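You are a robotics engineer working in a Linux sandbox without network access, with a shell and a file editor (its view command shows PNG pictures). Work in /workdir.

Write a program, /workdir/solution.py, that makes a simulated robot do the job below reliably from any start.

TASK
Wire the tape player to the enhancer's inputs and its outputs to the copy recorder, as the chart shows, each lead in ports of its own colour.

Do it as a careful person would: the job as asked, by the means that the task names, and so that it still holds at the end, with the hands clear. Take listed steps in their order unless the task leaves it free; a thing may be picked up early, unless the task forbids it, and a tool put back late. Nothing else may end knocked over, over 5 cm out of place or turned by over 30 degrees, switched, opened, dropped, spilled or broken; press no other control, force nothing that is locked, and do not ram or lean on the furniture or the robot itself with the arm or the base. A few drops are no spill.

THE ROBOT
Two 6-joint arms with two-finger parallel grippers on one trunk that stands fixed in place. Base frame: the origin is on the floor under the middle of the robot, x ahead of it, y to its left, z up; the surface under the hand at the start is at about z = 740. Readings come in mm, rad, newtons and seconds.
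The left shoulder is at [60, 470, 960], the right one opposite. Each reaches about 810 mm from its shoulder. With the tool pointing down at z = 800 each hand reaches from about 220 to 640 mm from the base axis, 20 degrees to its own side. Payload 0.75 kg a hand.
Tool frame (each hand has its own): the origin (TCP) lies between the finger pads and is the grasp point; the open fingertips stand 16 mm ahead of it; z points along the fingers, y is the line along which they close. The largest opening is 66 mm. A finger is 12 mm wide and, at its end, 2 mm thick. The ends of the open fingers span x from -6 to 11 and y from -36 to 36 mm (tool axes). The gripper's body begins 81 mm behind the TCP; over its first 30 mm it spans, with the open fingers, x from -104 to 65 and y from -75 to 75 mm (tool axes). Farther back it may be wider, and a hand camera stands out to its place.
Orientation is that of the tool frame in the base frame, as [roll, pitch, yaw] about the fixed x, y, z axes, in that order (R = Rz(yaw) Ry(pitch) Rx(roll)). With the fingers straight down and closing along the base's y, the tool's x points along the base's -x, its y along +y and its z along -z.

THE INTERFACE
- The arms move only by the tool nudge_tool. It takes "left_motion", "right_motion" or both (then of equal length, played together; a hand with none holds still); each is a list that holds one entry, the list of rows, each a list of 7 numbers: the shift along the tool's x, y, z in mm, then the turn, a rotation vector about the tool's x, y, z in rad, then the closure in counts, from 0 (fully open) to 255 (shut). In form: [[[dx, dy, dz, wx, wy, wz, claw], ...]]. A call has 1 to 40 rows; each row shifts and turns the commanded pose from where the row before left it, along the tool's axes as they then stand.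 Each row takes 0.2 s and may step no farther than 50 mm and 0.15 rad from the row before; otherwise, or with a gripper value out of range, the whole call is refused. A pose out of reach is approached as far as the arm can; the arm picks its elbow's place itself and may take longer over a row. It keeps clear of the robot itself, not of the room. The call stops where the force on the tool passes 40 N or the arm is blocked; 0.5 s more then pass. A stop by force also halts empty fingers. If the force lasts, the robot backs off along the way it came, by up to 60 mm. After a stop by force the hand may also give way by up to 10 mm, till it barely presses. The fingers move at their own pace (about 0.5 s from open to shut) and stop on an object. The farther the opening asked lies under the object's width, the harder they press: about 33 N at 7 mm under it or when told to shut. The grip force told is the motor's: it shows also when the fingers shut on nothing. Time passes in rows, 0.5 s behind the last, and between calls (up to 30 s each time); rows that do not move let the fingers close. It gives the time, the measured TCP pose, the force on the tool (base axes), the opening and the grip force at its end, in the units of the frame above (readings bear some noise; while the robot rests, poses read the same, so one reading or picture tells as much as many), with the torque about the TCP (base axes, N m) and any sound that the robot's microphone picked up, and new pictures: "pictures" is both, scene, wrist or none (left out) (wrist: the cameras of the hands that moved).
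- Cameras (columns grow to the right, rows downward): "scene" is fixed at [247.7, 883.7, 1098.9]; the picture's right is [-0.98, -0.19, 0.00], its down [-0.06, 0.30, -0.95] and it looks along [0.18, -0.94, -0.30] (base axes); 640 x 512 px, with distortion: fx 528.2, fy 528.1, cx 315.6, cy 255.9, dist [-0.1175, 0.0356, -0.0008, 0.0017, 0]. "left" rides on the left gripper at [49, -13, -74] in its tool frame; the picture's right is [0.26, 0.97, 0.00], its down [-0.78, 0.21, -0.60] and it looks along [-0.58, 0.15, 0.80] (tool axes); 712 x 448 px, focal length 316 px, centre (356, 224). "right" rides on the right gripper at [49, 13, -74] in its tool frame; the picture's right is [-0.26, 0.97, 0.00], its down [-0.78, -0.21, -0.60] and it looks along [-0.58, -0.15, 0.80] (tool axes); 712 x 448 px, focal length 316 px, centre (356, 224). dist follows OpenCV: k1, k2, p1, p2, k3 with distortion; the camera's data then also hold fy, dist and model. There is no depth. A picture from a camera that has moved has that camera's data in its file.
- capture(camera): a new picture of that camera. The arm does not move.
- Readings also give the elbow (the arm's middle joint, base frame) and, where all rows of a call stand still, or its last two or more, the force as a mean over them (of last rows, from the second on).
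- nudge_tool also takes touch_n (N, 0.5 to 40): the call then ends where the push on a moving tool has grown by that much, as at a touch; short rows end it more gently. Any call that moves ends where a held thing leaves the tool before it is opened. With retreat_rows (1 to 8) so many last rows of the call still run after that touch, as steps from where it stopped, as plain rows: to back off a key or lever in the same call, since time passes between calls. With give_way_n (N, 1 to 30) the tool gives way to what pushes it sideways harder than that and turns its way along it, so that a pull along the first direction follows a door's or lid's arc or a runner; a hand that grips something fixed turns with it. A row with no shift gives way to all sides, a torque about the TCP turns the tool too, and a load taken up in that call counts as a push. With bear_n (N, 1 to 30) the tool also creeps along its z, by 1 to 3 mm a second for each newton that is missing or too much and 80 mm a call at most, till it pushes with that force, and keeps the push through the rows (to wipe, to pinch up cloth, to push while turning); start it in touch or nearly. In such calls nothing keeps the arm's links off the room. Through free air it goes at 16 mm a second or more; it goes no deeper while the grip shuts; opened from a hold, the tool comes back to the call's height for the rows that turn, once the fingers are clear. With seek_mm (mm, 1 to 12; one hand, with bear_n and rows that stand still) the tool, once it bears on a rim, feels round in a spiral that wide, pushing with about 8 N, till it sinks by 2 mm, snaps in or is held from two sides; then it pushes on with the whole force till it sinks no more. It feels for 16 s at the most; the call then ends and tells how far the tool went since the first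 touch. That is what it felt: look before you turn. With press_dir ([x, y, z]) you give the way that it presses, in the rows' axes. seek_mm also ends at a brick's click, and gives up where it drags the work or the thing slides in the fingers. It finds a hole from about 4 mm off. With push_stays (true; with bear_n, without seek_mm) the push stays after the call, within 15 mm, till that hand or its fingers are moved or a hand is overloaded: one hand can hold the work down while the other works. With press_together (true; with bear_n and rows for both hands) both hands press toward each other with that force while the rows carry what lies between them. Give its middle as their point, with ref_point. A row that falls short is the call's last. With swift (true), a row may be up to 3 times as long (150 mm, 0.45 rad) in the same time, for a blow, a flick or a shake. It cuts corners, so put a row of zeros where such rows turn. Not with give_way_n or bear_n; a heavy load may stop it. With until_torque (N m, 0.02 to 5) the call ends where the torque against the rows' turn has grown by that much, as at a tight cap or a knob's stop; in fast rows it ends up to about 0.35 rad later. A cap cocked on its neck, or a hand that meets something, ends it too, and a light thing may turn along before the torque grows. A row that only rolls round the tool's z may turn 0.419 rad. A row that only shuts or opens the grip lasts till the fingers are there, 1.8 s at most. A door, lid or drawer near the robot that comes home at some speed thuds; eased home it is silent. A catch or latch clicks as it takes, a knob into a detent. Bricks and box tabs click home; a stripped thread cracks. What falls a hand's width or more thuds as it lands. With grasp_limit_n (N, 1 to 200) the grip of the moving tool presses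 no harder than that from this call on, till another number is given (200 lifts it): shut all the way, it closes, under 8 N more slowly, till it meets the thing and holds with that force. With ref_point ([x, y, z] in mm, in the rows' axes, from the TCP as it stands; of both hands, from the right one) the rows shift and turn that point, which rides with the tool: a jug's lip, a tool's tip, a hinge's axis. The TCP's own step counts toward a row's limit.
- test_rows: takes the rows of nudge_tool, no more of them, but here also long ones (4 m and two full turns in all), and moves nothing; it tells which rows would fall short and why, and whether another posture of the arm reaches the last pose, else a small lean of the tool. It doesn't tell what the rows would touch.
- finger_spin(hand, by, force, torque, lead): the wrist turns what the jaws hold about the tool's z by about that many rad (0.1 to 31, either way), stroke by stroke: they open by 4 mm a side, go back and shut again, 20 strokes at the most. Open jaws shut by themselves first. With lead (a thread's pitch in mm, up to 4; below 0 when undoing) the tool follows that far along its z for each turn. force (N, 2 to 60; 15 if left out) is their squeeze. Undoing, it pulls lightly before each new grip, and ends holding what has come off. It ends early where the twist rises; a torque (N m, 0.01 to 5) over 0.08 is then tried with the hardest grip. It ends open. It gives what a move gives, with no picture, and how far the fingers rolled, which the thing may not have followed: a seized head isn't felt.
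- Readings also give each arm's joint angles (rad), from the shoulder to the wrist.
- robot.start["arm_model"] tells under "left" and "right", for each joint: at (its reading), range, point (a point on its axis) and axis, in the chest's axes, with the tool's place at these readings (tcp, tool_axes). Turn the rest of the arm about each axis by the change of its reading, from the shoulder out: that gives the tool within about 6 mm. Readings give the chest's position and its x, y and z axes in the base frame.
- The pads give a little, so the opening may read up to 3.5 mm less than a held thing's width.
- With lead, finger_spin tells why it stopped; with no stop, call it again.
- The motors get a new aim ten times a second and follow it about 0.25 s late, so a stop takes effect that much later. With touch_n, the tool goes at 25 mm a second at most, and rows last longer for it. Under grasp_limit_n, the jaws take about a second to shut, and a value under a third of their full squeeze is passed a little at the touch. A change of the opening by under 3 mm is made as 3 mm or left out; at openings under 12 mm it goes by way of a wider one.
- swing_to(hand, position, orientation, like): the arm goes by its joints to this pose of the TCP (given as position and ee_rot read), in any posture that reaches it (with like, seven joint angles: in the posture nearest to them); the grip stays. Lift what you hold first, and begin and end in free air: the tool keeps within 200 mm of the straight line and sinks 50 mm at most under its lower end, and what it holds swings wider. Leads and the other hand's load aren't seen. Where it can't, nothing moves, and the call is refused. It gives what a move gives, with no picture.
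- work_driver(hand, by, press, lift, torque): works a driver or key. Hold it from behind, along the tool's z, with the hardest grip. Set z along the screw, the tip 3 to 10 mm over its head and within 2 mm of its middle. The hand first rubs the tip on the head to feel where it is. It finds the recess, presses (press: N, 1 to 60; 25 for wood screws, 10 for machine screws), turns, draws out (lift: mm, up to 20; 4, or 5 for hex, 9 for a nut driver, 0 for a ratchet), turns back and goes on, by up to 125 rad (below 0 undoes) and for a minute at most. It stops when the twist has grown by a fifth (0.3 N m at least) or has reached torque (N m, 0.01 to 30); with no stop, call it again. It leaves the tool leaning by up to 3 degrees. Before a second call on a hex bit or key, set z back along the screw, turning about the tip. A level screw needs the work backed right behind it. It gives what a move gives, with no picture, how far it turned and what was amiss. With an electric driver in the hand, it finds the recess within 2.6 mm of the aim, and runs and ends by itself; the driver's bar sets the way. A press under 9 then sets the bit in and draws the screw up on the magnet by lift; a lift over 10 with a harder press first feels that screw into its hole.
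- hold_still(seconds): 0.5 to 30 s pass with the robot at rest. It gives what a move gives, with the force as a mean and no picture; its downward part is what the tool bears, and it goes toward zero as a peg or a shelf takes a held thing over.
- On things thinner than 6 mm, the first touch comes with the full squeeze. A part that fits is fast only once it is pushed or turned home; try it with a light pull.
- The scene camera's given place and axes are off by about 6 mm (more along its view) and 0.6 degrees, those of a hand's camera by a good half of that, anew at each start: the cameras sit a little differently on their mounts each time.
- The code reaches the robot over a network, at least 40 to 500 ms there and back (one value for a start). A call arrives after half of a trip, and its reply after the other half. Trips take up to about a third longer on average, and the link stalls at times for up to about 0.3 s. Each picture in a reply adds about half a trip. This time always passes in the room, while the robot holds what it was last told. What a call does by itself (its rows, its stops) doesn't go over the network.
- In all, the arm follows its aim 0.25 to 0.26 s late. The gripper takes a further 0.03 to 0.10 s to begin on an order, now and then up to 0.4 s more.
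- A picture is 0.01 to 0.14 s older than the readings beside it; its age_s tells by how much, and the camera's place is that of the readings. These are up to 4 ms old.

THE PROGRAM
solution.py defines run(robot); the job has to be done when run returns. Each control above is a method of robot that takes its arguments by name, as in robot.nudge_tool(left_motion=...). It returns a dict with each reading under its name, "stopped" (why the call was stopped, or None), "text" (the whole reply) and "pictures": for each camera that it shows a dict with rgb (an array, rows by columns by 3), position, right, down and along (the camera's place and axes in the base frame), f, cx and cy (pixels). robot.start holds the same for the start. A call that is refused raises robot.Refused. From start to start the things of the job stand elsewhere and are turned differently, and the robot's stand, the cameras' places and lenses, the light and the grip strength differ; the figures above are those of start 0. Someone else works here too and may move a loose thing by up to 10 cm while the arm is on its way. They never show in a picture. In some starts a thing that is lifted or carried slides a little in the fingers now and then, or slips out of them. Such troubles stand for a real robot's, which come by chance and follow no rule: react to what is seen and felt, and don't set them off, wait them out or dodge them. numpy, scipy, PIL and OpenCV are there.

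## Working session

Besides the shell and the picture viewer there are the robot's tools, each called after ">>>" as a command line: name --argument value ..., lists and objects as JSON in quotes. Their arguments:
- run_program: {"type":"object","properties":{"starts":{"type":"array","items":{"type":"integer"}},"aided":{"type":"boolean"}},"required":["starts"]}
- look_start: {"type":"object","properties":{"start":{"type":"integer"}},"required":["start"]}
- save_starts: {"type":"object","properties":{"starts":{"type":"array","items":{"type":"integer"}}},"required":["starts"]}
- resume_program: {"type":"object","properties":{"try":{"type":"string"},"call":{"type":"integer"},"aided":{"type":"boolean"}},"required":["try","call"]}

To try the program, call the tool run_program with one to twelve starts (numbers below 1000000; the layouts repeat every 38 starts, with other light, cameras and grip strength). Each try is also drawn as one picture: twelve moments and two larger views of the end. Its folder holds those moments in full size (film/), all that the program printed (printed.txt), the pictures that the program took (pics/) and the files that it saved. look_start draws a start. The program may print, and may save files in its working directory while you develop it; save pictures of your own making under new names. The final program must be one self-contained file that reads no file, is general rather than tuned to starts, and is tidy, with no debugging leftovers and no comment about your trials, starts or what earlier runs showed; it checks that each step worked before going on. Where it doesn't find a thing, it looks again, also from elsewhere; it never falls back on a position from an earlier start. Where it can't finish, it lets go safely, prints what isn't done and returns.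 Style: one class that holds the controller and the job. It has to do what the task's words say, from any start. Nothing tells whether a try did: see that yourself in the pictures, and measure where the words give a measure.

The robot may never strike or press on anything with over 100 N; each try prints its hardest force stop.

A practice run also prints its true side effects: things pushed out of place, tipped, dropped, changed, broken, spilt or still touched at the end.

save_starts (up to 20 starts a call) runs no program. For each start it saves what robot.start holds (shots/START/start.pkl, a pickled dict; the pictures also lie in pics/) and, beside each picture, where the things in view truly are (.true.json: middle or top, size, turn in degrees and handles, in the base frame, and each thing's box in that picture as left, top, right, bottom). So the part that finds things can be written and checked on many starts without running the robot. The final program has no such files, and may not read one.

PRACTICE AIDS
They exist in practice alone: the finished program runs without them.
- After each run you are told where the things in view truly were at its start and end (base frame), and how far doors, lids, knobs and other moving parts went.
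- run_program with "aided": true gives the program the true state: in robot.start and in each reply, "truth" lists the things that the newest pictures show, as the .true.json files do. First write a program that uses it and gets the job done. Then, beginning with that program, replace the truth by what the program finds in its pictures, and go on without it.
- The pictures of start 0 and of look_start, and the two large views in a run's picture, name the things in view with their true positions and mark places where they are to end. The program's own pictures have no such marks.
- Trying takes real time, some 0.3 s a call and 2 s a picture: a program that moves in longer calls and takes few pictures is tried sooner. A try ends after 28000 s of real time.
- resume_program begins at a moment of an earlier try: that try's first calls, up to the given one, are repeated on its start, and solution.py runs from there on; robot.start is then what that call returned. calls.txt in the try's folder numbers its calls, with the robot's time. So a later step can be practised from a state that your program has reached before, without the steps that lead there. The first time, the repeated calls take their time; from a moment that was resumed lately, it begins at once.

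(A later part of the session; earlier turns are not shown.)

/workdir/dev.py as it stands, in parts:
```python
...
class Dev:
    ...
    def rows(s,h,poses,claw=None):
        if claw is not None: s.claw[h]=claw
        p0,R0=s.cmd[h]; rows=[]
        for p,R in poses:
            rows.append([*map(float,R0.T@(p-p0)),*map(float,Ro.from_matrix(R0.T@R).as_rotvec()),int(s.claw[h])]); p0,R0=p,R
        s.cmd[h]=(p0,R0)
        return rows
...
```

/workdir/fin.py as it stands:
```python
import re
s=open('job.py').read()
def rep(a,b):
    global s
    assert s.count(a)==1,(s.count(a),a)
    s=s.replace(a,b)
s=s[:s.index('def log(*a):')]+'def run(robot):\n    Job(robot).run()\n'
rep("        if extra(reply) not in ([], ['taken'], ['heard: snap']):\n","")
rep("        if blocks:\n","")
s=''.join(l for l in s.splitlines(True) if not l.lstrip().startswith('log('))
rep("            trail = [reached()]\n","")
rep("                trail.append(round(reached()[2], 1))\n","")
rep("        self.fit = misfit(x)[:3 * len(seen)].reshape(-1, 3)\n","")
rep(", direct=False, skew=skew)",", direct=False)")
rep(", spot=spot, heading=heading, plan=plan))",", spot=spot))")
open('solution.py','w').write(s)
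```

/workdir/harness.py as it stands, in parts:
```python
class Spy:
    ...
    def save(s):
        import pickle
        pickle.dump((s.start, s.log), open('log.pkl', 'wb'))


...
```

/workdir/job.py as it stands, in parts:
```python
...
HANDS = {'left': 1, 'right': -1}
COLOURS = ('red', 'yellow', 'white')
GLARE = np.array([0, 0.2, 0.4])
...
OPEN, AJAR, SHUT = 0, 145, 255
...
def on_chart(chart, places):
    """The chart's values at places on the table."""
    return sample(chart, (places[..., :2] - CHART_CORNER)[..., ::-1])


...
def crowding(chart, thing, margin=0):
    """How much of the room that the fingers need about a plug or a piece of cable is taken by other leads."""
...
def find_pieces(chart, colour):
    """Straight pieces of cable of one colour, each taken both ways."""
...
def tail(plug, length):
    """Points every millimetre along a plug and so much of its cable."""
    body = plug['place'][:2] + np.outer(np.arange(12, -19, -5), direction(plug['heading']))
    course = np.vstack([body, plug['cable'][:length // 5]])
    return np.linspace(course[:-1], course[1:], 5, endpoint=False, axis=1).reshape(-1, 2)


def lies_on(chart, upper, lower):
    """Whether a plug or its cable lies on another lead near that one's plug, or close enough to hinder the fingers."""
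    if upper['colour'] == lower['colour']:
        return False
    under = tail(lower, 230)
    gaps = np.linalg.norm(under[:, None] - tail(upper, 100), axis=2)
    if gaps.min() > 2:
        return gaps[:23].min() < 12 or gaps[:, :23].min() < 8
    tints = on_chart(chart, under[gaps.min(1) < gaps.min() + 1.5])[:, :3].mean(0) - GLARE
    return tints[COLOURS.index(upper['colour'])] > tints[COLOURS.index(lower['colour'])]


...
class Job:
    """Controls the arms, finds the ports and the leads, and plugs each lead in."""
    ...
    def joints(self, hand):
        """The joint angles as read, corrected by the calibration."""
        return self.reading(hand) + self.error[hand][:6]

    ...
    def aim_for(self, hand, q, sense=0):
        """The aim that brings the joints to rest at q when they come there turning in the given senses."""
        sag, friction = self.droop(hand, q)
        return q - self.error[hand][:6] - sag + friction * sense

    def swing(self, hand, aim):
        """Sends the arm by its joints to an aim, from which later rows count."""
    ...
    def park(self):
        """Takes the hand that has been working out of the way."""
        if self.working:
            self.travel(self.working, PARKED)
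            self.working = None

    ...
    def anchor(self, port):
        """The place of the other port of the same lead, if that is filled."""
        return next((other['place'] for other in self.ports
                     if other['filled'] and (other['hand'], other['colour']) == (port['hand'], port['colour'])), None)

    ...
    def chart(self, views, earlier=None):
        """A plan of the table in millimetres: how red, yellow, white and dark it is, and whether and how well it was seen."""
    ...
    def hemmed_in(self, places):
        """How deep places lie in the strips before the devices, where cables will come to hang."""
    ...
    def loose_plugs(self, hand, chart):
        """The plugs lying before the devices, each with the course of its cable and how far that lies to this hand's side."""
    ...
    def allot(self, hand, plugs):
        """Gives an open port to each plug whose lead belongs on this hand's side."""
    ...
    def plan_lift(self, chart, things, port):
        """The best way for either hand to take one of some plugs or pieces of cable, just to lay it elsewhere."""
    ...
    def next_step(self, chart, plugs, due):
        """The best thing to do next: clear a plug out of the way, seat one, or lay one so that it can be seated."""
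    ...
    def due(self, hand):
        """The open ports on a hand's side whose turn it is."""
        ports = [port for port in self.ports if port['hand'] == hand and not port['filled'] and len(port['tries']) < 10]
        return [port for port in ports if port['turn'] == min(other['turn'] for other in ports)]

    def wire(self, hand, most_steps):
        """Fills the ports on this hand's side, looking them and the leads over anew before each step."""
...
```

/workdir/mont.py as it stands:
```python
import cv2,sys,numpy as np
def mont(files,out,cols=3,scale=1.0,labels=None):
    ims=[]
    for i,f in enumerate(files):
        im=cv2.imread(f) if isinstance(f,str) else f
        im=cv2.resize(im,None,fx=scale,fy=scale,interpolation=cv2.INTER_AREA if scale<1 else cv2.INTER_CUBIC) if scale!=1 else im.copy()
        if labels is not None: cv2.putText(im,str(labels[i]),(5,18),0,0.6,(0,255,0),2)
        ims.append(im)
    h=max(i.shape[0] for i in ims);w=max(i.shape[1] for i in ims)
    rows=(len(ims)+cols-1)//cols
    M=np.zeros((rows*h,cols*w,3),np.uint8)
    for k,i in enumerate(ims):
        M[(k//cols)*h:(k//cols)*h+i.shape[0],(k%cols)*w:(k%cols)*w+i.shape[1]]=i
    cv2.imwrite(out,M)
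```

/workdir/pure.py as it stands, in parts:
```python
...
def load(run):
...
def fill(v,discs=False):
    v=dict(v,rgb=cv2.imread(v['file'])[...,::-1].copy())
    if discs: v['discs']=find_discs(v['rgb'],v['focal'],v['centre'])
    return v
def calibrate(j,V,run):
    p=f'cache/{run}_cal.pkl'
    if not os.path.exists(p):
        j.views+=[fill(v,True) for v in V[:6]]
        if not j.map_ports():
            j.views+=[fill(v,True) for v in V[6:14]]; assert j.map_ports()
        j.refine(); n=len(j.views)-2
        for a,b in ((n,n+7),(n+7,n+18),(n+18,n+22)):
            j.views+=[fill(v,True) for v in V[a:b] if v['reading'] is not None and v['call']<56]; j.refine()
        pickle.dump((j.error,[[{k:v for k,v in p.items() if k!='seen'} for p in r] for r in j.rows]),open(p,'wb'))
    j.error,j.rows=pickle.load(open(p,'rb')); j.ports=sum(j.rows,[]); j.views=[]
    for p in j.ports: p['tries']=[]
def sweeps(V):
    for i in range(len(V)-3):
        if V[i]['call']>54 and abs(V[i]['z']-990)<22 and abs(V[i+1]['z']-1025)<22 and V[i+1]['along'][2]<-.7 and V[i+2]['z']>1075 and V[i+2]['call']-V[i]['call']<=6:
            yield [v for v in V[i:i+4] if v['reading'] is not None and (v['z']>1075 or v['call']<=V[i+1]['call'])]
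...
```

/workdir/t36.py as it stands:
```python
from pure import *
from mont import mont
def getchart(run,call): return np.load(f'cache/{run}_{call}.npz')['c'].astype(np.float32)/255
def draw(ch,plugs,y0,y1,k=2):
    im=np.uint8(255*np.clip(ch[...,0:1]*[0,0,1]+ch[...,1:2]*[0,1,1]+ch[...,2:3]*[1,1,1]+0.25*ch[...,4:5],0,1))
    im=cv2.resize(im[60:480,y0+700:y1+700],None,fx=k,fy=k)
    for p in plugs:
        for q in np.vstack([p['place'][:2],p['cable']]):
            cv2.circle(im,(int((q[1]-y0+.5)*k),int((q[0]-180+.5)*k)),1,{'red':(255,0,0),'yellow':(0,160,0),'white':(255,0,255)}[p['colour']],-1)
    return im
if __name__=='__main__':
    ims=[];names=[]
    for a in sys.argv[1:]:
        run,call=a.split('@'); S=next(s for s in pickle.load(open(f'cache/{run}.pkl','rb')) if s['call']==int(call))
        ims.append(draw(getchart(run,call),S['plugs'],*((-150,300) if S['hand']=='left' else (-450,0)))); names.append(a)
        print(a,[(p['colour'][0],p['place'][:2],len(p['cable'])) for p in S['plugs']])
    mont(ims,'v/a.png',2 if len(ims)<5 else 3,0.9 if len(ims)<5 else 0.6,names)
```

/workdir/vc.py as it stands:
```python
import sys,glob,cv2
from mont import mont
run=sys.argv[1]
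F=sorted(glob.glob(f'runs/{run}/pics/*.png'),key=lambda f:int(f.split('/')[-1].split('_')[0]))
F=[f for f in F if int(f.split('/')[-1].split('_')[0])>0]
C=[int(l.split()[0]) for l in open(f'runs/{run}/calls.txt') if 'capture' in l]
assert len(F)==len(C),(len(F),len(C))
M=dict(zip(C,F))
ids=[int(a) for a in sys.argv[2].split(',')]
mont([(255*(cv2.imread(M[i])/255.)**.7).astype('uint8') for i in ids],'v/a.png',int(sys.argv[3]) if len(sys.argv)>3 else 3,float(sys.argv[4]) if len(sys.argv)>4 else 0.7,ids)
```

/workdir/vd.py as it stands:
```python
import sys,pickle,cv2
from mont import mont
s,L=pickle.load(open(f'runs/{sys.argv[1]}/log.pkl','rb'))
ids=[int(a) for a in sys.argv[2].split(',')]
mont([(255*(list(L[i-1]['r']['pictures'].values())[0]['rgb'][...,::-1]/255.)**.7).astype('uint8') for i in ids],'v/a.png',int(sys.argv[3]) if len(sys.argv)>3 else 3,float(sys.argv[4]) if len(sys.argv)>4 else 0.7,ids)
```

View /workdir/v/a.png

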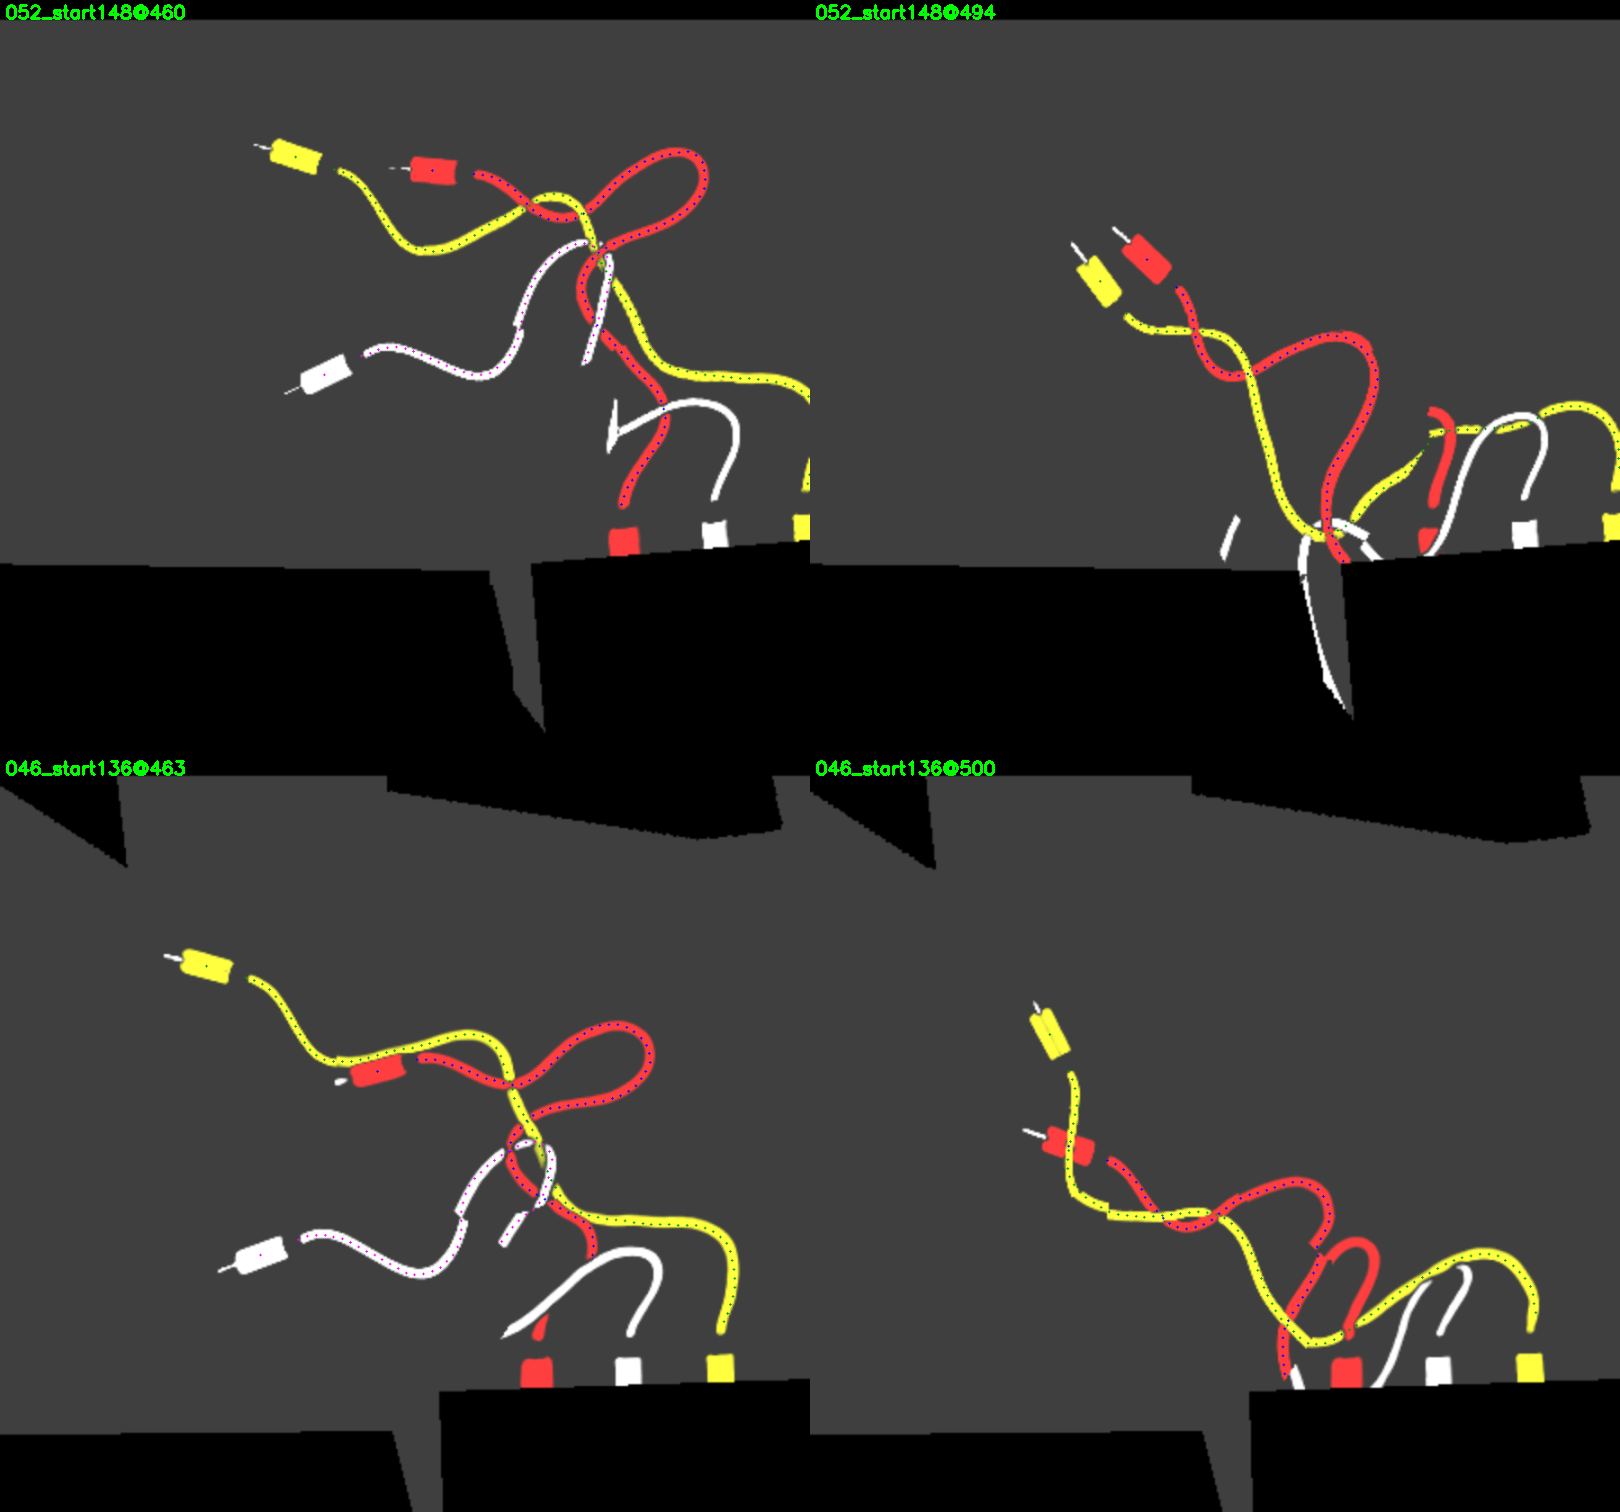

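```bash
cd /workdir && cat > t37.py <<'E'
from t36 import *
def crossings(chart,upper,lower):
    a,b=tail(upper,220),tail(lower,300)
    gaps=np.linalg.norm(a[:,None]-b,axis=2); t=np.flatnonzero(gaps.min(1)<1.5); out=[]
    for g in np.split(t,np.flatnonzero(np.diff(t)>3)+1):
        if len(g):
            ti=on_chart(chart,a[g])[:,:3].mean(0)-GLARE
            out.append((int(g.mean())-35,int(gaps[g].argmin(1).mean())-35,round(float(ti[COLOURS.index(upper['colour'])]-ti[COLOURS.index(lower['colour'])]),1)))
    return out
if __name__=='__main__':
  for f in sorted(glob.glob('cache/0*[0-9].pkl')):
    run=f[6:-4]
    if sys.argv[1:] and not any(a in run for a in sys.argv[1:]): continue
    S=pickle.load(open(f,'rb')); j=Job.__new__(Job); j.error,j.rows=pickle.load(open(f'cache/{run}_cal.pkl','rb')); j.ports=sum(j.rows,[])
    def own(s):
        deck=j.rows[0 if s['hand']=='left' else 3][1]['place']
        return {p['colour']:p for p in sorted(s['plugs'],key=lambda p:p['side']) if p['side']>-20 and np.linalg.norm(p['place']-deck)<470 and j.hemmed_in(p['place'])<115}, sum(p['side']>-20 for p in s['plugs'])
    for s,n in zip(S,S[1:]):
        if s['hand']!=n['hand']: continue
        (P,k),(N,m)=own(s),own(n)
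        order=[p['colour'] for p in (j.rows[1] if s['hand']=='left' else j.rows[2][::-1])]
        if not(k==len(P) and 2<=k<=3 and set(P)==set(order[3-k:])): continue
        A=P[order[3-k]]
        if A['colour'] in N: continue
        ch=getchart(run,s['call'])
        for c in order[4-k:]:
            B=P[c]; X=crossings(ch,B,A)
            mv=(round(np.linalg.norm(N[c]['place']-B['place'])),round(j.hemmed_in(N[c]['place']))) if c in N else 'LOST'
            if any(x[2]>0 for x in X) or mv=='LOST' or mv[1]>-10: print(run[4:],s['call'],s['hand'][0],A['colour'][0],c[0],int(lies_on(ch,B,A)),X,mv)
            else: print('plain')
E
sleep 540; cat c1.txt c2.txt | wc -l
```

```text
21
```

```bash
cd /workdir && sleep 300; cat c1.txt c2.txt | wc -l; python3 t37.py > o.txt; grep -c plain o.txt; grep -v plain o.txt
```

```text
31
142
start114 605 l y r 1 [(163, 85, 1.2)] (13, -140)
start114 695 l y r 0 [(157, 22, 1.2)] (92, -73)
start115 224 r r y 0 [(111, 140, 0.8)] (0, -30)
start115 503 l y r 0 [(70, 122, -0.8), (108, 172, -0.8), (208, 254, 1.1)] (27, -102)
start116 240 l w y 0 [(109, 119, -0.8), (165, 169, 0.8), (200, 208, -0.7)] (22, -19)
start117 650 l y r 0 [(212, 159, 1.1)] (2, -150)
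start120 229 l y r 0 [(169, 104, 1.2)] (88, -76)
start121 229 r w r 0 [(118, 65, 1.3), (148, 89, 1.2)] (7, -23)
start121 300 r r y 1 [(95, 98, 0.8), (144, 170, -1.0), (213, 238, 0.8)] (86, -42)
start121 550 l w r 0 [] LOST
start122 502 l w r 0 [(194, 175, 0.7)] (33, -151)
start122 575 l y r 0 [(109, 39, 1.2), (169, 90, 0.8)] (3, -69)
start123 439 l w y 0 [(207, 160, 0.9)] (39, -91)
start124 495 l y r 0 [(148, 150, 1.1)] (72, -77)
start126 567 l y r 0 [(199, 128, 1.2)] (10, -152)
start127 505 l w y 0 [(149, 134, 0.7), (204, 233, -0.8)] (7, -53)
start127 505 l w r 0 [(188, 159, 1.4)] (36, -106)
start128 582 l y r 1 [(94, 101, 1.2), (165, 156, 1.2)] (4, -63)
start129 232 r r y 0 [(126, 46, 0.8)] (2, -19)
start129 514 l w y 0 [(208, 269, 0.7)] (14, -30)
start129 625 l y r 0 [(128, 33, -0.8), (152, 55, 1.2)] (33, -75)
start131 469 l w r 0 [(211, 185, 1.3)] (1, -186)
start133 467 l w y 0 [(192, 182, 0.7), (207, 199, -0.5)] (36, -56)
start134 493 l w y 0 [(149, 154, 1.0), (185, 203, -0.6)] (27, -52)
start135 243 l y r 0 [(198, 139, 1.0)] (19, -159)
start136 500 l y r 0 [(-23, 43, -0.7), (43, 119, -0.8), (79, 150, 1.2)] (154, 63)
start137 203 r r y 0 [(115, 24, -1.0), (157, 70, 0.8)] (52, -75)
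start137 440 l w r 0 [(191, 200, 1.3)] (29, -113)
start137 535 l y r 0 [(117, 134, -0.8), (188, 202, 1.2)] (31, -21)
start138 221 l y r 0 [(93, 158, -0.7), (206, 200, 1.2)] (98, -92)
start139 169 r w r 0 [(124, 184, -0.6), (153, 209, 1.4)] (59, -112)
start139 476 l w y 1 [(64, 104, 1.2), (134, 187, -0.7)] (149, 55)
start140 172 r w y 0 [] (0, -7)
start140 208 r r y 0 [] (0, -6)
start140 416 l w r 0 [(199, 174, 1.0)] (9, -139)
start140 463 l y r 0 [(170, 78, 1.2)] (59, -84)
start141 512 l w r 0 [(208, 200, 1.3)] (23, -121)
start141 548 l y r 0 [(60, 56, -0.8), (144, 138, 1.2)] (85, -78)
start142 498 l y r 0 [(179, 154, 1.2)] (72, -157)
start143 243 r r y 0 [(105, 199, -1.0), (187, 270, 0.8)] (1, -93)
start143 478 l w y 0 [(158, 116, 0.6)] (23, -110)
start143 478 l w r 0 [(172, 200, 1.3)] (1, -160)
start143 513 l y r 0 [(198, 146, 1.2)] (3, -162)
start144 268 r r y 0 [(133, 136, 0.7)] LOST
start144 533 l w r 0 [(196, 170, 0.9)] (33, -143)
start144 568 l y r 0 [(179, 134, 1.1)] (103, -95)
start145 217 r w y 0 [(100, 77, -0.8), (136, 109, -0.8)] (1, 2)
start145 253 r r y 0 [] (0, 2)
start146 488 l y r 0 [(188, 141, 1.1)] (6, -150)
start147 204 r r y 0 [(120, 145, 0.8)] (54, -4)
start147 404 l w y 0 [(201, 164, 0.7)] (30, -37)
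start148 460 l w y 0 [(190, 176, 0.9), (210, 197, -0.4)] (69, -91)
start148 494 l y r 1 [(26, 40, 1.2), (71, 83, -0.8)] LOST
```

```bash
cd /workdir && cat > t38.py <<'E'
from t36 import *
def setup(run,call,nfilled):
    j,V=load(run); calibrate(j,V,run)
    S=next(s for s in pickle.load(open(f'cache/{run}.pkl','rb')) if s['call']==call); hand=S['hand']
    for p in j.ports: p['filled']= p['hand']!=hand or p['turn']<=nfilled
    ch=j.chart([fill(v) for v in next(s for s in sweeps(V) if s[0]['call']==call)])
    plugs=j.allot(hand,j.loose_plugs(hand,ch))
    return j,hand,ch,plugs
if __name__=='__main__':
  for run,call,n in (('052_start148',494,1),('052_start139',476,0),('046_start136',500,1),('030_start121',300,1),('046_start128',582,1),('030_start114',605,1)):
    j,hand,ch,plugs=setup(run,call,n)
    job.log=print; print(run,call)
    own=[p for p in plugs if p['port']]
    st=j.next_step(ch,own,j.due(hand)); job.log=lambda *a:None
    print([(p['colour'],p['place'][:2],p['due'],p['hemmed'],round(float(crowding(ch,p)),2)) for p in own])
    print(' ->',st['plug']['colour'],st['direct'],st['thing']['behind'],round(st['rating'],1),st['hand'])
E
python3 t38.py
```

```text
052_start148 494
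blocks [('red', array([323.5,  36.9, 746.5]), 'yellow', array([336. ,  10.9, 746.5]))]
[('red', array([323.5,  36.9]), False, False, 0.0), ('yellow', array([336. ,  10.9]), True, False, 0.0)]
 -> red False 0 9.0 left
052_start139 476
blocks [('yellow', array([361.4,  16.3, 746.5]), 'white', array([418.7, -28.5, 746.5]))]
[('red', array([286.9,  34. ]), False, False, 0.0), ('white', array([418.7, -28.5]), True, False, 0.0), ('yellow', array([361.4,  16.3]), False, False, 0.0)]
 -> yellow False 0 9.0 left
046_start136 500
[('yellow', array([334.2, -17.1]), True, False, 0.0), ('red', array([396.3,  -6.7]), False, False, 0.23)]
 -> yellow True 0 16.6 left
030_start121 300
blocks [('yellow', array([ 293.9, -112.9,  746.5]), 'red', array([ 366.6, -116.7,  746.5]))]
[('yellow', array([ 293.9, -112.9]), False, False, 0.0), ('red', array([ 366.6, -116.7]), True, False, 0.0)]
 -> yellow False 0 8.7 right
046_start128 582
blocks [('red', array([413.5, -79.6, 746.5]), 'yellow', array([306.8, -65.1, 746.5]))]
[('red', array([413.5, -79.6]), False, False, 0.0), ('yellow', array([306.8, -65.1]), True, False, 0.0)]
 -> red False 0 8.6 left
030_start114 605
blocks [('red', array([316.8,  -8.4, 746.5]), 'yellow', array([394.5,  18.1, 746.5]))]
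[('red', array([316.8,  -8.4]), False, False, 0.0), ('yellow', array([394.5,  18.1]), True, False, 0.15)]
 -> red False 0 9.0 left
```

```bash
cd /workdir && sed -n '/def next_step/,/def take_step/p' solution.py; python3 vc.py 052_start139 476,478,480,482,484,486 3 0.7; awk '$1>=470 && $1<=520 {printf "%s%s ", $1,substr($4,1,1)} END{print ""}' runs/052_start139/calls.txt;  python3 -c "
import pickle
for r in ('052_start139','046_start128','030_start114','030_start121'):
  print(r)
  for s in pickle.load(open(f'cache/{r}.pkl','rb')): print('  ',s['call'],s['hand'][0],' '.join('%s(%d,%d)'%(p['colour'][0],*p['place'][:2]) for p in s['plugs'] if p['side']>-20))
  break"
```

```text
    def next_step(self, chart, plugs, due):
        """The best thing to do next: clear a plug out of the way, seat one, or lay one so that it can be seated."""
        for plug in plugs:
            plug['due'] = any(plug['port'] is port for port in due)
            laid = any(np.linalg.norm(plug['place'] - place) <= 30 for place in self.laid)
            plug['hemmed'] = self.hemmed_in(plug['place']) > 0 and not laid
        blocks = [(upper, lower) for upper, lower in product(plugs, plugs) if lower['due']
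                  and (upper['due'] or lower['port']['turn'] and len(upper['port']['tries']) < 2)
                  and lies_on(chart, upper, lower)]
        steps = []
        for plug in plugs:
            port, plan, crowded = plug['port'], None, crowding(chart, plug)
            shifts = port['tries'].count('shift')
            last = not (plug['hemmed'] and sum(other['hemmed'] for other in plugs) > 1)
            if plug['due'] and last and (crowded < 0.03 or shifts > 1) and self.misses(plug) < 2:
                plan = self.plan_direct(plug, self.seatings(port))
            if plan and plan['rating'] > 2.5 - shifts:
                plan['rating'] += 8 - 60 * crowded
            elif plug['due'] or plug['hemmed'] or any(plug is upper for upper, _ in blocks):
                plan = self.plan_shift(chart, plug)
            else:
                continue
            if plan:
                bonus = 30 * plug['hemmed'] - 20 * any(plug is lower for _, lower in blocks) - 6 * len(port['tries'])
                steps.append(dict(plan, rating=plan['rating'] + bonus, plug=plug))
        return best_of(steps)

    def take_step(self, step, chart, plugs):
470n 471n 472n 473n 474c 475n 476c 477n 478c 479n 480c 481n 482c 483n 484c 485n 486n 487n 488n 489n 490n 491n 492n 493n 494n 495c 496n 497c 498n 499n 500n 501n 502n 503n 504n 505n 506n 507n 508n 509n 510c 511n 512n 513n 514n 515n 516n 517n 518n 519n 520n 
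052_start139
   65 r w(298,-41) w(341,-386) r(379,-108) r(411,-451) y(446,-360) y(372,-18)
   100 r r(411,-451) w(298,-40) w(341,-386) r(379,-108) y(376,-34)
   134 r w(298,-41) w(341,-385) r(379,-106) y(376,-33)
   169 r r(344,-144) w(299,-113) y(375,-34)
   205 r r(322,-199) y(375,-33)
   252 r y(376,-34)
   302 l r(289,35) w(485,311) y(425,382) w(459,-27) r(302,383) y(429,49)
   325 l r(289,36) w(485,311) w(419,-29) y(425,382) r(302,382) y(426,45)
   360 l r(289,36) y(442,317) w(421,-30) r(303,382) y(406,-10)
   397 l r(289,35) w(422,-28) r(302,383) y(406,-4)
   433 l r(287,34) w(422,-28) y(406,-4)
   453 l r(287,34) w(419,-30) y(406,-1)
   476 l r(286,34) w(418,-28) y(361,16)
   526 l r(278,30) y(510,17)
   549 l r(278,30) y(434,49)
   587 l r(278,30)Traceback (most recent call last):
  File "/workdir/vc.py", line 10, in <module>
    mont([(255*(cv2.imread(M[i])/255.)**.7).astype('uint8') for i in ids],'v/a.png',int(sys.argv[3]) if len(sys.argv)>3 else 3,float(sys.argv[4]) if len(sys.argv)>4 else 0.7,ids)
                           ~^^^
KeyError: 486
```

```bash
cd /workdir && cat > t39.py <<'E'
from t38 import *
j,hand,ch,plugs=setup('052_start148',538,2)
_,V=load('052_start148')
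for v in V:
    if 546<=v['call']<=548: ch=j.chart([fill(v)],ch)
port=j.rows[1][2]; an=j.anchor(port); print(an,[(p['colour'],p['place']) for p in j.loose_plugs(hand,ch)])
for p in find_pieces(ch,'red')[::2]:
    if p['place'][1]>0:
        pl=j.plan_lift(ch,[dict(p,cost=0),dict(p,cost=0,heading=p['heading']+np.pi)],port)
        print(p['place'][:2],round(np.degrees(p['heading'])),'hem',round(j.hemmed_in(p['place'])),'anch',round(np.linalg.norm(p['place']-an)),round(float(crowding(ch,p)),2),pl and (round(pl['rating'],1),pl['lean'],pl['roll']))
a=draw(ch,[],-100,330)
ims=[cv2.imread(v['file']) for v in V if v['call'] in (542,544,546,548,550)]
mont([cv2.resize(a[300:],(712,448))]+ims,'v/a.png',3,0.75,['chart',542,544,546,548,550])
E
python3 t39.py
```

```text
[486.9 219.  789.4] [('red', array([489.7,  51.7, 746.5]))]
[407. 198.] 40 hem 19 anch 95 0.0 (8.7, 15, 0)
[417. 205.] 0 hem 29 anch 86 0.07 (3.6, 15, 0)
[420. 206.] 0 hem 32 anch 83 0.09 (2.3, 15, 0)
[447. 196.] 140 hem 46 anch 66 0.0 None
[444. 200.] 130 hem 50 anch 67 0.0 None
[464. 184.] 160 hem 32 anch 63 0.02 None
[463. 186.] 160 hem 34 anch 63 0.0 None
[476. 181.] 160 hem 31 anch 62 0.04 None
[466. 185.] 160 hem 33 anch 62 0.0 None
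[487.  47.] 60 hem 59 anch 178 0.11 None
[491.  50.] 80 hem 63 anch 176 0.1 None
[483.  66.] 140 hem 55 anch 160 0.0 None
[485.  93.] 90 hem 57 anch 135 0.07 None
[485.  98.] 80 hem 52 anch 130 0.03 None
[488. 113.] 80 hem 37 anch 116 0.12 None
[494. 131.] 60 hem 19 anch 100 0.18 None
[480. 180.] 160 hem 35 anch 62 0.09 None
[497. 136.] 60 hem 22 anch 96 0.12 None
[498. 140.] 60 hem 25 anch 93 0.08 None
```

View /workdir/v/a.png

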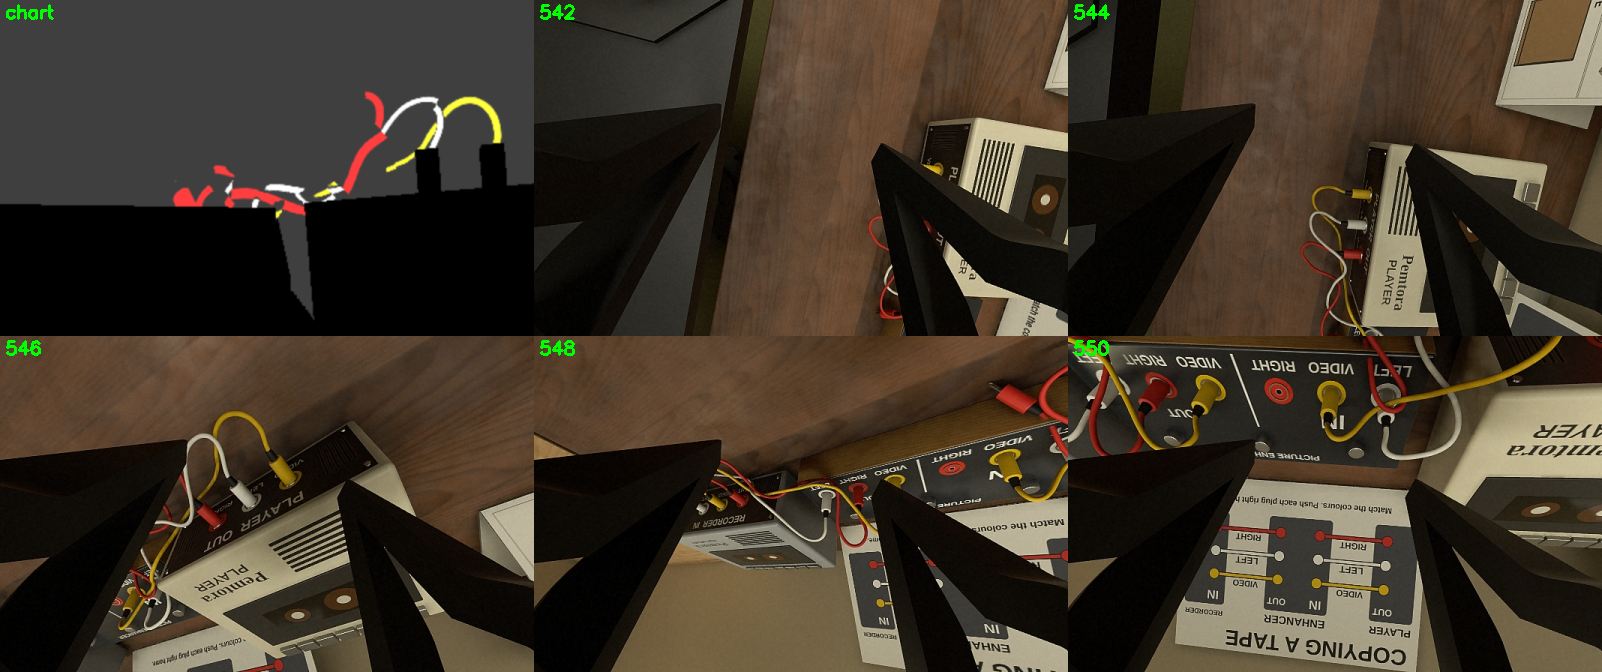

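```bash
cd /workdir && python3 - <<'E'
s=open('job.py').read()
def rep(a,b):
    global s
    assert s.count(a)==1,(s.count(a),a)
    s=s.replace(a,b)
rep("""    tints = on_chart(chart, under[gaps.min(1) < gaps.min() + 1.5])[:, :3].mean(0) - GLARE
    return tints[COLOURS.index(upper['colour'])] > tints[COLOURS.index(lower['colour'])]
""","""    touching = np.flatnonzero(gaps.min(1) < gaps.min() + 1.5)
    crossings = np.split(under[touching], np.flatnonzero(np.diff(touching) > 3) + 1)
    tints = np.array([on_chart(chart, crossing)[:, :3].mean(0) for crossing in crossings]) - GLARE
    return np.any(tints[:, COLOURS.index(upper['colour'])] > tints[:, COLOURS.index(lower['colour'])])
""")
open('job.py','w').write(s)
E
python3 t38.py | grep -E '^0|->'
cat > exp_pure.py <<'E'
def run(robot):
    import pickle, sys
    sys.stdout = open('out.txt', 'w', buffering=1)
    np.set_printoptions(precision=1, suppress=True, linewidth=200, legacy='1.25')
    spy = Spy(robot); spy.start = pickle.load(open('/workdir/shots/' + 'RUN'.split('start')[1] + '/start.pkl', 'rb'))
    j = Job(spy)
    global log
    log=lambda *a: print(len(spy.log),*a)
    j.error, j.rows = pickle.load(open('/workdir/cache/RUN_cal.pkl', 'rb')); j.ports = sum(j.rows, [])
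    j.state = robot.hold_still(seconds=0.5)
    for h in HANDS:
        w = j.state[h + '_grip_width']; j.claw[h] = 0 if w > 50 else AJAR if w > 20 else SHUT
        j.swing(h, j.aim_for(h, j.joints(h)))
    for p in j.ports:
        p['filled'] = p['hand'] != 'HAND' or p['turn'] <= DONE
        p['seen'] = []
    j.working = 'HAND'
    try:
        j.wire('HAND', STEPS)
        j.park()
        log('filled', [int(p['filled']) for p in j.ports])
    except Exception:
        import traceback; traceback.print_exc(file=sys.stdout)
    finally:
        spy.save()
E
cat > mkp.sh <<'E'
#!/bin/bash
cat job.py harness.py > solution.py
sed "s/RUN/$1/g; s/'HAND'/'$2'/g; s/DONE/$3/; s/STEPS/$4/" exp_pure.py >> solution.py
python3 -m py_compile solution.py && echo ok
E
chmod +x mkp.sh; ./mkp.sh 052_start148 left 1 7
```

```text
052_start148 494
 -> red False 0 9.0 left
052_start139 476
 -> yellow False 0 9.0 left
046_start136 500
 -> red False 38 4.2 left
030_start121 300
 -> yellow False 0 8.7 right
046_start128 582
 -> red False 0 8.6 left
030_start114 605
 -> red False 0 9.0 left
ok
```

>>> resume_program --try "052_start148" --call 492

```text
start 148: the program ran to its end; ended at 1202 s after 197 calls; force stops 0; side effects: none; picture: runs/055_start148/film.png
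truly, at the start (base frame, mm): red lead middle [272.0, 238.0, 743.0]; red plug middle [289.0, 408.0, 746.0], turned 155.0 degrees; red plug middle [246.0, 67.0, 747.0], turned -80.0 degrees; yellow lead middle [299.0, 156.0, 744.0]; yellow plug middle [339.0, 335.0, 746.0], turned 163.0 degrees; yellow plug middle [255.0, -23.0, 746.0], turned 153.0 degrees; white lead middle [387.0, 189.0, 742.0]; white plug middle [370.0, 361.0, 746.0], turned 162.0 degrees; white plug middle [387.0, 13.0, 746.0], turned 174.0 degrees; white lead middle [301.0, -201.0, 744.0]; white plug middle [310.0, -15.0, 746.0], turned -8.0 degrees; white plug middle [248.0, -358.0, 747.0], turned -26.0 degrees; red lead middle [283.0, -258.0, 742.0]; red plug middle [319.0, -87.0, 746.0], turned -1.0 degrees; red plug middle [236.0, -425.0, 746.0], turned -2.0 degrees; yellow lead middle [388.0, -277.0, 742.0]
truly, at the end (base frame, mm): red lead middle [481.0, 106.0, 814.0]; red plug middle [476.0, 214.0, 790.0], turned 92.0 degrees; red plug middle [530.0, -5.0, 801.0], turned -166.0 degrees; yellow lead middle [472.0, 179.0, 796.0]; yellow plug middle [469.0, 303.0, 790.0], turned 94.0 degrees; yellow plug middle [531.0, 39.0, 801.0], turned -46.0 degrees; white lead middle [472.0, 159.0, 795.0]; white plug middle [472.0, 259.0, 790.0], turned 93.0 degrees; white plug middle [532.0, 84.0, 801.0], turned 167.0 degrees; white lead middle [475.0, -267.0, 794.0]; white plug middle [526.0, -156.0, 801.0], turned -34.0 degrees; white plug middle [475.0, -376.0, 790.0], turned 86.0 degrees; red lead middle [477.0, -195.0, 806.0]; red plug middle [527.0, -111.0, 801.0], turned -14.0 degrees; red plug middle [481.0, -286.0, 790.0], turned 86.0 degrees; yellow lead middle [473.0, -199.0,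 804.0]
```

```bash
cd /workdir && grep -E ' (draw|drag|plan|filled|!|spot|shut|blocks|plugs)' runs/055_*/out.txt | sed 's/array//g' | cut -c1-170; ./mkp.sh 046_start136 left 1 7
```

```text
12 plugs 7 r(324,36,225;56,191;0.00) y(337,10,218;81,158;0.00)
12 blocks [('red', ([324.7,  36.6, 746.5]), 'yellow', ([337.1,  10.5, 746.5]))]
12 plan left red enh [324.7  36.6 746.5] 9.0 behind 0 10 0 shift
20   shut [1.0, -1.6, 6.0] width 11.5 at -0.2
22  spot -4.0 ('left', 8.4) [280.   48.7 746.5] -108 -116 1
36 plugs 13 r(276,45,215;55,165;0.00) y(339,50,231;39,170;0.11)
36 blocks [('red', ([276.3,  45.5, 746.5]), 'yellow', ([339.2,  50.5, 746.5]))]
36 plan left red enh [276.3  45.5 746.5] 3.0 behind 0 10 0 shift
44   shut [-3.7, 2.1, 6.2] width 11.5 at 0.2
46  spot -0.2 ('left', 8.6) [280.   18.7 746.5] -126 -126 3
60 plugs 19 r(277,15,208;79,149;0.00) y(323,35,222;80,162;0.18)
60 plan left yellow enh [323.8  35.5 746.5] 0.1 behind 88 0 0 shift
70   shut [0.2, -1.1, 4.3] width 2.8 at -0.7
71  spot -3.8 ('left', 8.4) [310.   93.7 746.5] -108 -111 4
85 plugs 25 r(268,4,262;76,179;0.00) y(277,85,219;23,198;0.00)
85 plan left yellow enh [278.   85.9 746.5] 10.6 behind 0 37 0 direct
93   shut [-0.2, 0.9, 4.5] width 11.8 at -0.4
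126 plugs 34 r(414,40,186;11,164;0.00)
126 plan left red enh [414.2  40.5 746.5] -3.0 behind 0 10 0 shift
134   shut [-5.3, 6.4, 6.1] width 11.8 at -0.6
136  spot -3.1 ('left', 8.6) [370.  -26.3 746.5] -108 -106 1
150 plugs 40 r(367,-25,234;54,153;0.00)
150 plan left red enh [367.  -25.6 746.5] -1.4 behind 0 37 0 direct
158   shut [-3.7, 4.3, 1.9] width 11.3 at -0.9
196 filled [1, 1, 1, 1, 1, 1, 1, 1, 1, 1, 1, 1]
ok
```

>>> resume_program --try "046_start136" --call 498

```text
start 136: the program ran to its end; ended at 1070 s after 137 calls; force stops 0; side effects: none; picture: runs/056_start136/film.png
truly, at the start (base frame, mm): red lead middle [382.0, 215.0, 743.0]; red plug middle [423.0, 387.0, 746.0], turned 152.0 degrees; red plug middle [335.0, 46.0, 746.0], turned 166.0 degrees; yellow lead middle [345.0, 100.0, 743.0]; yellow plug middle [381.0, 266.0, 746.0], turned 164.0 degrees; yellow plug middle [297.0, -67.0, 746.0], turned 159.0 degrees; white lead middle [497.0, 160.0, 742.0]; white plug middle [464.0, 329.0, 746.0], turned 170.0 degrees; white plug middle [513.0, -15.0, 746.0], turned 180.0 degrees; white lead middle [343.0, -256.0, 742.0]; white plug middle [343.0, -82.0, 746.0], turned 9.0 degrees; white plug middle [328.0, -429.0, 746.0], turned 10.0 degrees; red lead middle [424.0, -252.0, 742.0]; red plug middle [421.0, -77.0, 746.0], turned 11.0 degrees; red plug middle [414.0, -425.0, 746.0], turned 11.0 degrees; yellow lead middle [509.0, -306.0, 742.0]
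truly, at the end (base frame, mm): red lead middle [530.0, 78.0, 808.0]; red plug middle [519.0, 166.0, 790.0], turned 91.0 degrees; red plug middle [589.0, -56.0, 801.0], turned -51.0 degrees; yellow lead middle [527.0, 114.0, 804.0]; yellow plug middle [517.0, 255.0, 790.0], turned 92.0 degrees; yellow plug middle [589.0, -11.0, 801.0], turned 167.0 degrees; white lead middle [525.0, 125.0, 796.0]; white plug middle [518.0, 211.0, 790.0], turned 89.0 degrees; white plug middle [589.0, 34.0, 801.0], turned 155.0 degrees; white lead middle [533.0, -315.0, 817.0]; white plug middle [589.0, -206.0, 801.0], turned -4.0 degrees; white plug middle [530.0, -429.0, 790.0], turned 90.0 degrees; red lead middle [532.0, -252.0, 809.0]; red plug middle [589.0, -161.0, 801.0], turned -16.0 degrees; red plug middle [531.0, -339.0, 790.0], turned 90.0 degrees; yellow lead middle [530.0, -249.0, 808.0]
```

```bash
cd /workdir; grep -E ' (draw|drag|plan|filled|!|spot|shut|blocks|plugs)' runs/056_*/out.txt | sed 's/array//g' | cut -c1-170; python3 vd.py 055_start148 6,30,54,79,120,144 3 0.75
```

```text
12 plugs 7 y(334,-14,207;55,179;0.00) r(397,-5,251;51,216;0.24)
12 blocks [('red', ([397.1,  -5.8, 746.5]), 'yellow', ([334.7, -14. , 746.5]))]
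12 plan left red enh [397.1  -5.8 746.5] 4.2 behind 38 0 0 shift
20   shut [1.4, -2.1, 5.1] width 5.1 at 0.3
21  spot -1.4 ('left', 7.3) [294.3  28.8 746.5] -126 -131 12
35 plugs 13 y(288,44,186;57,188;0.00) r(332,30,216;52,213;0.16)
35 blocks [('red', ([332.9,  30.9, 746.5]), 'yellow', ([288.4,  44.3, 746.5]))]
35 plan left red enh [332.9  30.9 746.5] -2.0 behind 38 0 0 shift
43   shut [-2.8, 2.8, 4.9] width 4.4 at 3.8
44  spot 1.3 ('left', 7.3) [324.3  -1.2 746.5] -126 -128 51
58 plugs 19 r(320,14,197;52,200;0.11) y(300,-24,235;58,182;0.00)
58 plan left yellow enh [300.7 -24.3 746.5] 16.6 behind 0 37 0 direct
66   shut [-3.4, 4.8, 6.0] width 11.4 at 0.5
103 plugs 28 r(444,-8,216;24,162;0.00)
103 plan left red enh [444.9  -8.1 746.5] -0.8 behind 0 32 7 direct
111   shut [6.3, -4.4, 3.1] width 11.8 at -0.7
136 filled [1, 1, 1, 1, 1, 1, 1, 1, 1, 1, 1, 1]
```

View /workdir/v/a.png

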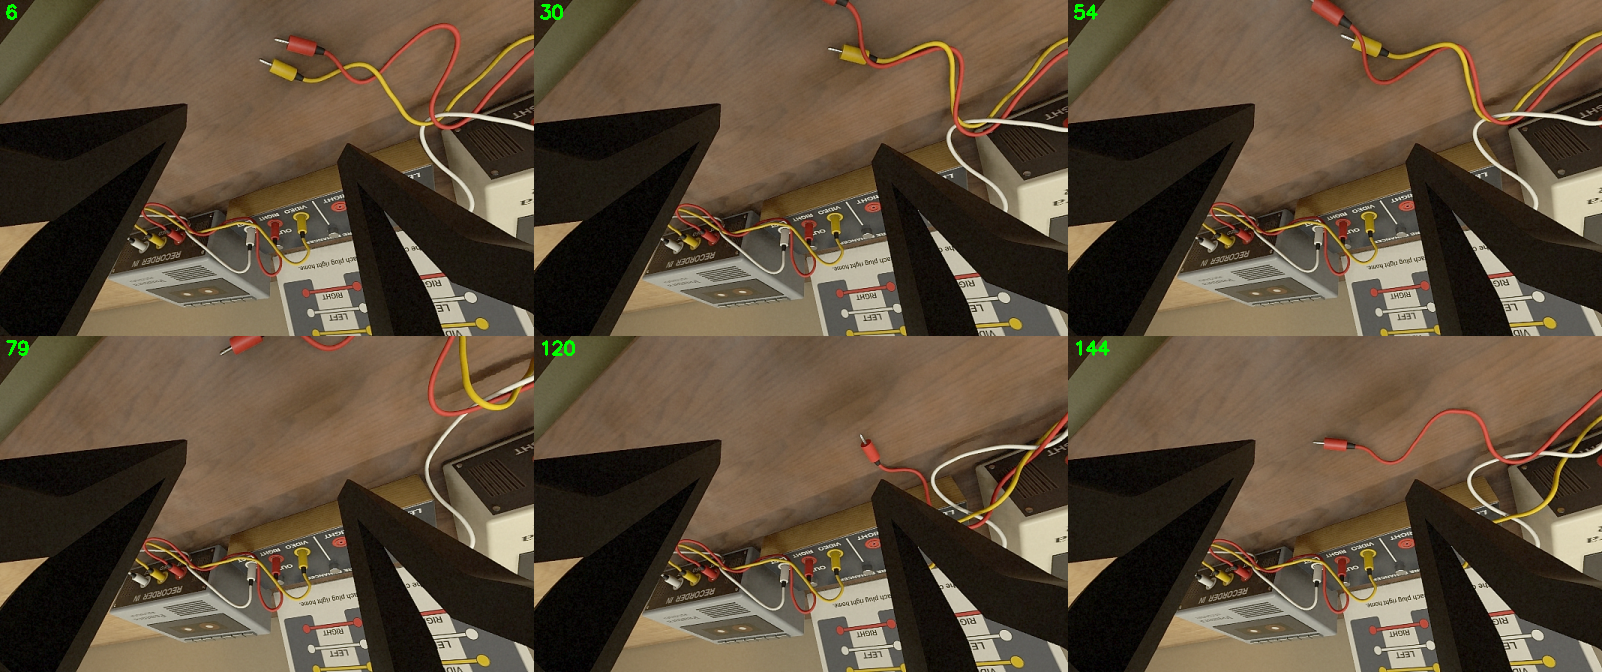

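```bash
cd /workdir && cp job.py old/job_v38.py; python3 fin.py && python3 -m py_compile solution.py && python3 lint.py | grep -E 'UNDEF|never|shadows'; awk 'length>126' solution.py; cp solution.py old/final_v38.py; diff old/final_v37.py solution.py
```

```text
  nodoc unit;  nodoc spin;  nodoc best_of;  nodoc ramp;  nodoc direction;  nodoc patch;  nodoc run;never called __init__
  nodoc shows_hole;run UNDEFINED {'trouble'}
310,311c310,313
<     tints = on_chart(chart, under[gaps.min(1) < gaps.min() + 1.5])[:, :3].mean(0) - GLARE
<     return tints[COLOURS.index(upper['colour'])] > tints[COLOURS.index(lower['colour'])]
---
>     touching = np.flatnonzero(gaps.min(1) < gaps.min() + 1.5)
>     crossings = np.split(under[touching], np.flatnonzero(np.diff(touching) > 3) + 1)
>     tints = np.array([on_chart(chart, crossing)[:, :3].mean(0) for crossing in crossings]) - GLARE
>     return np.any(tints[:, COLOURS.index(upper['colour'])] > tints[:, COLOURS.index(lower['colour'])])
```

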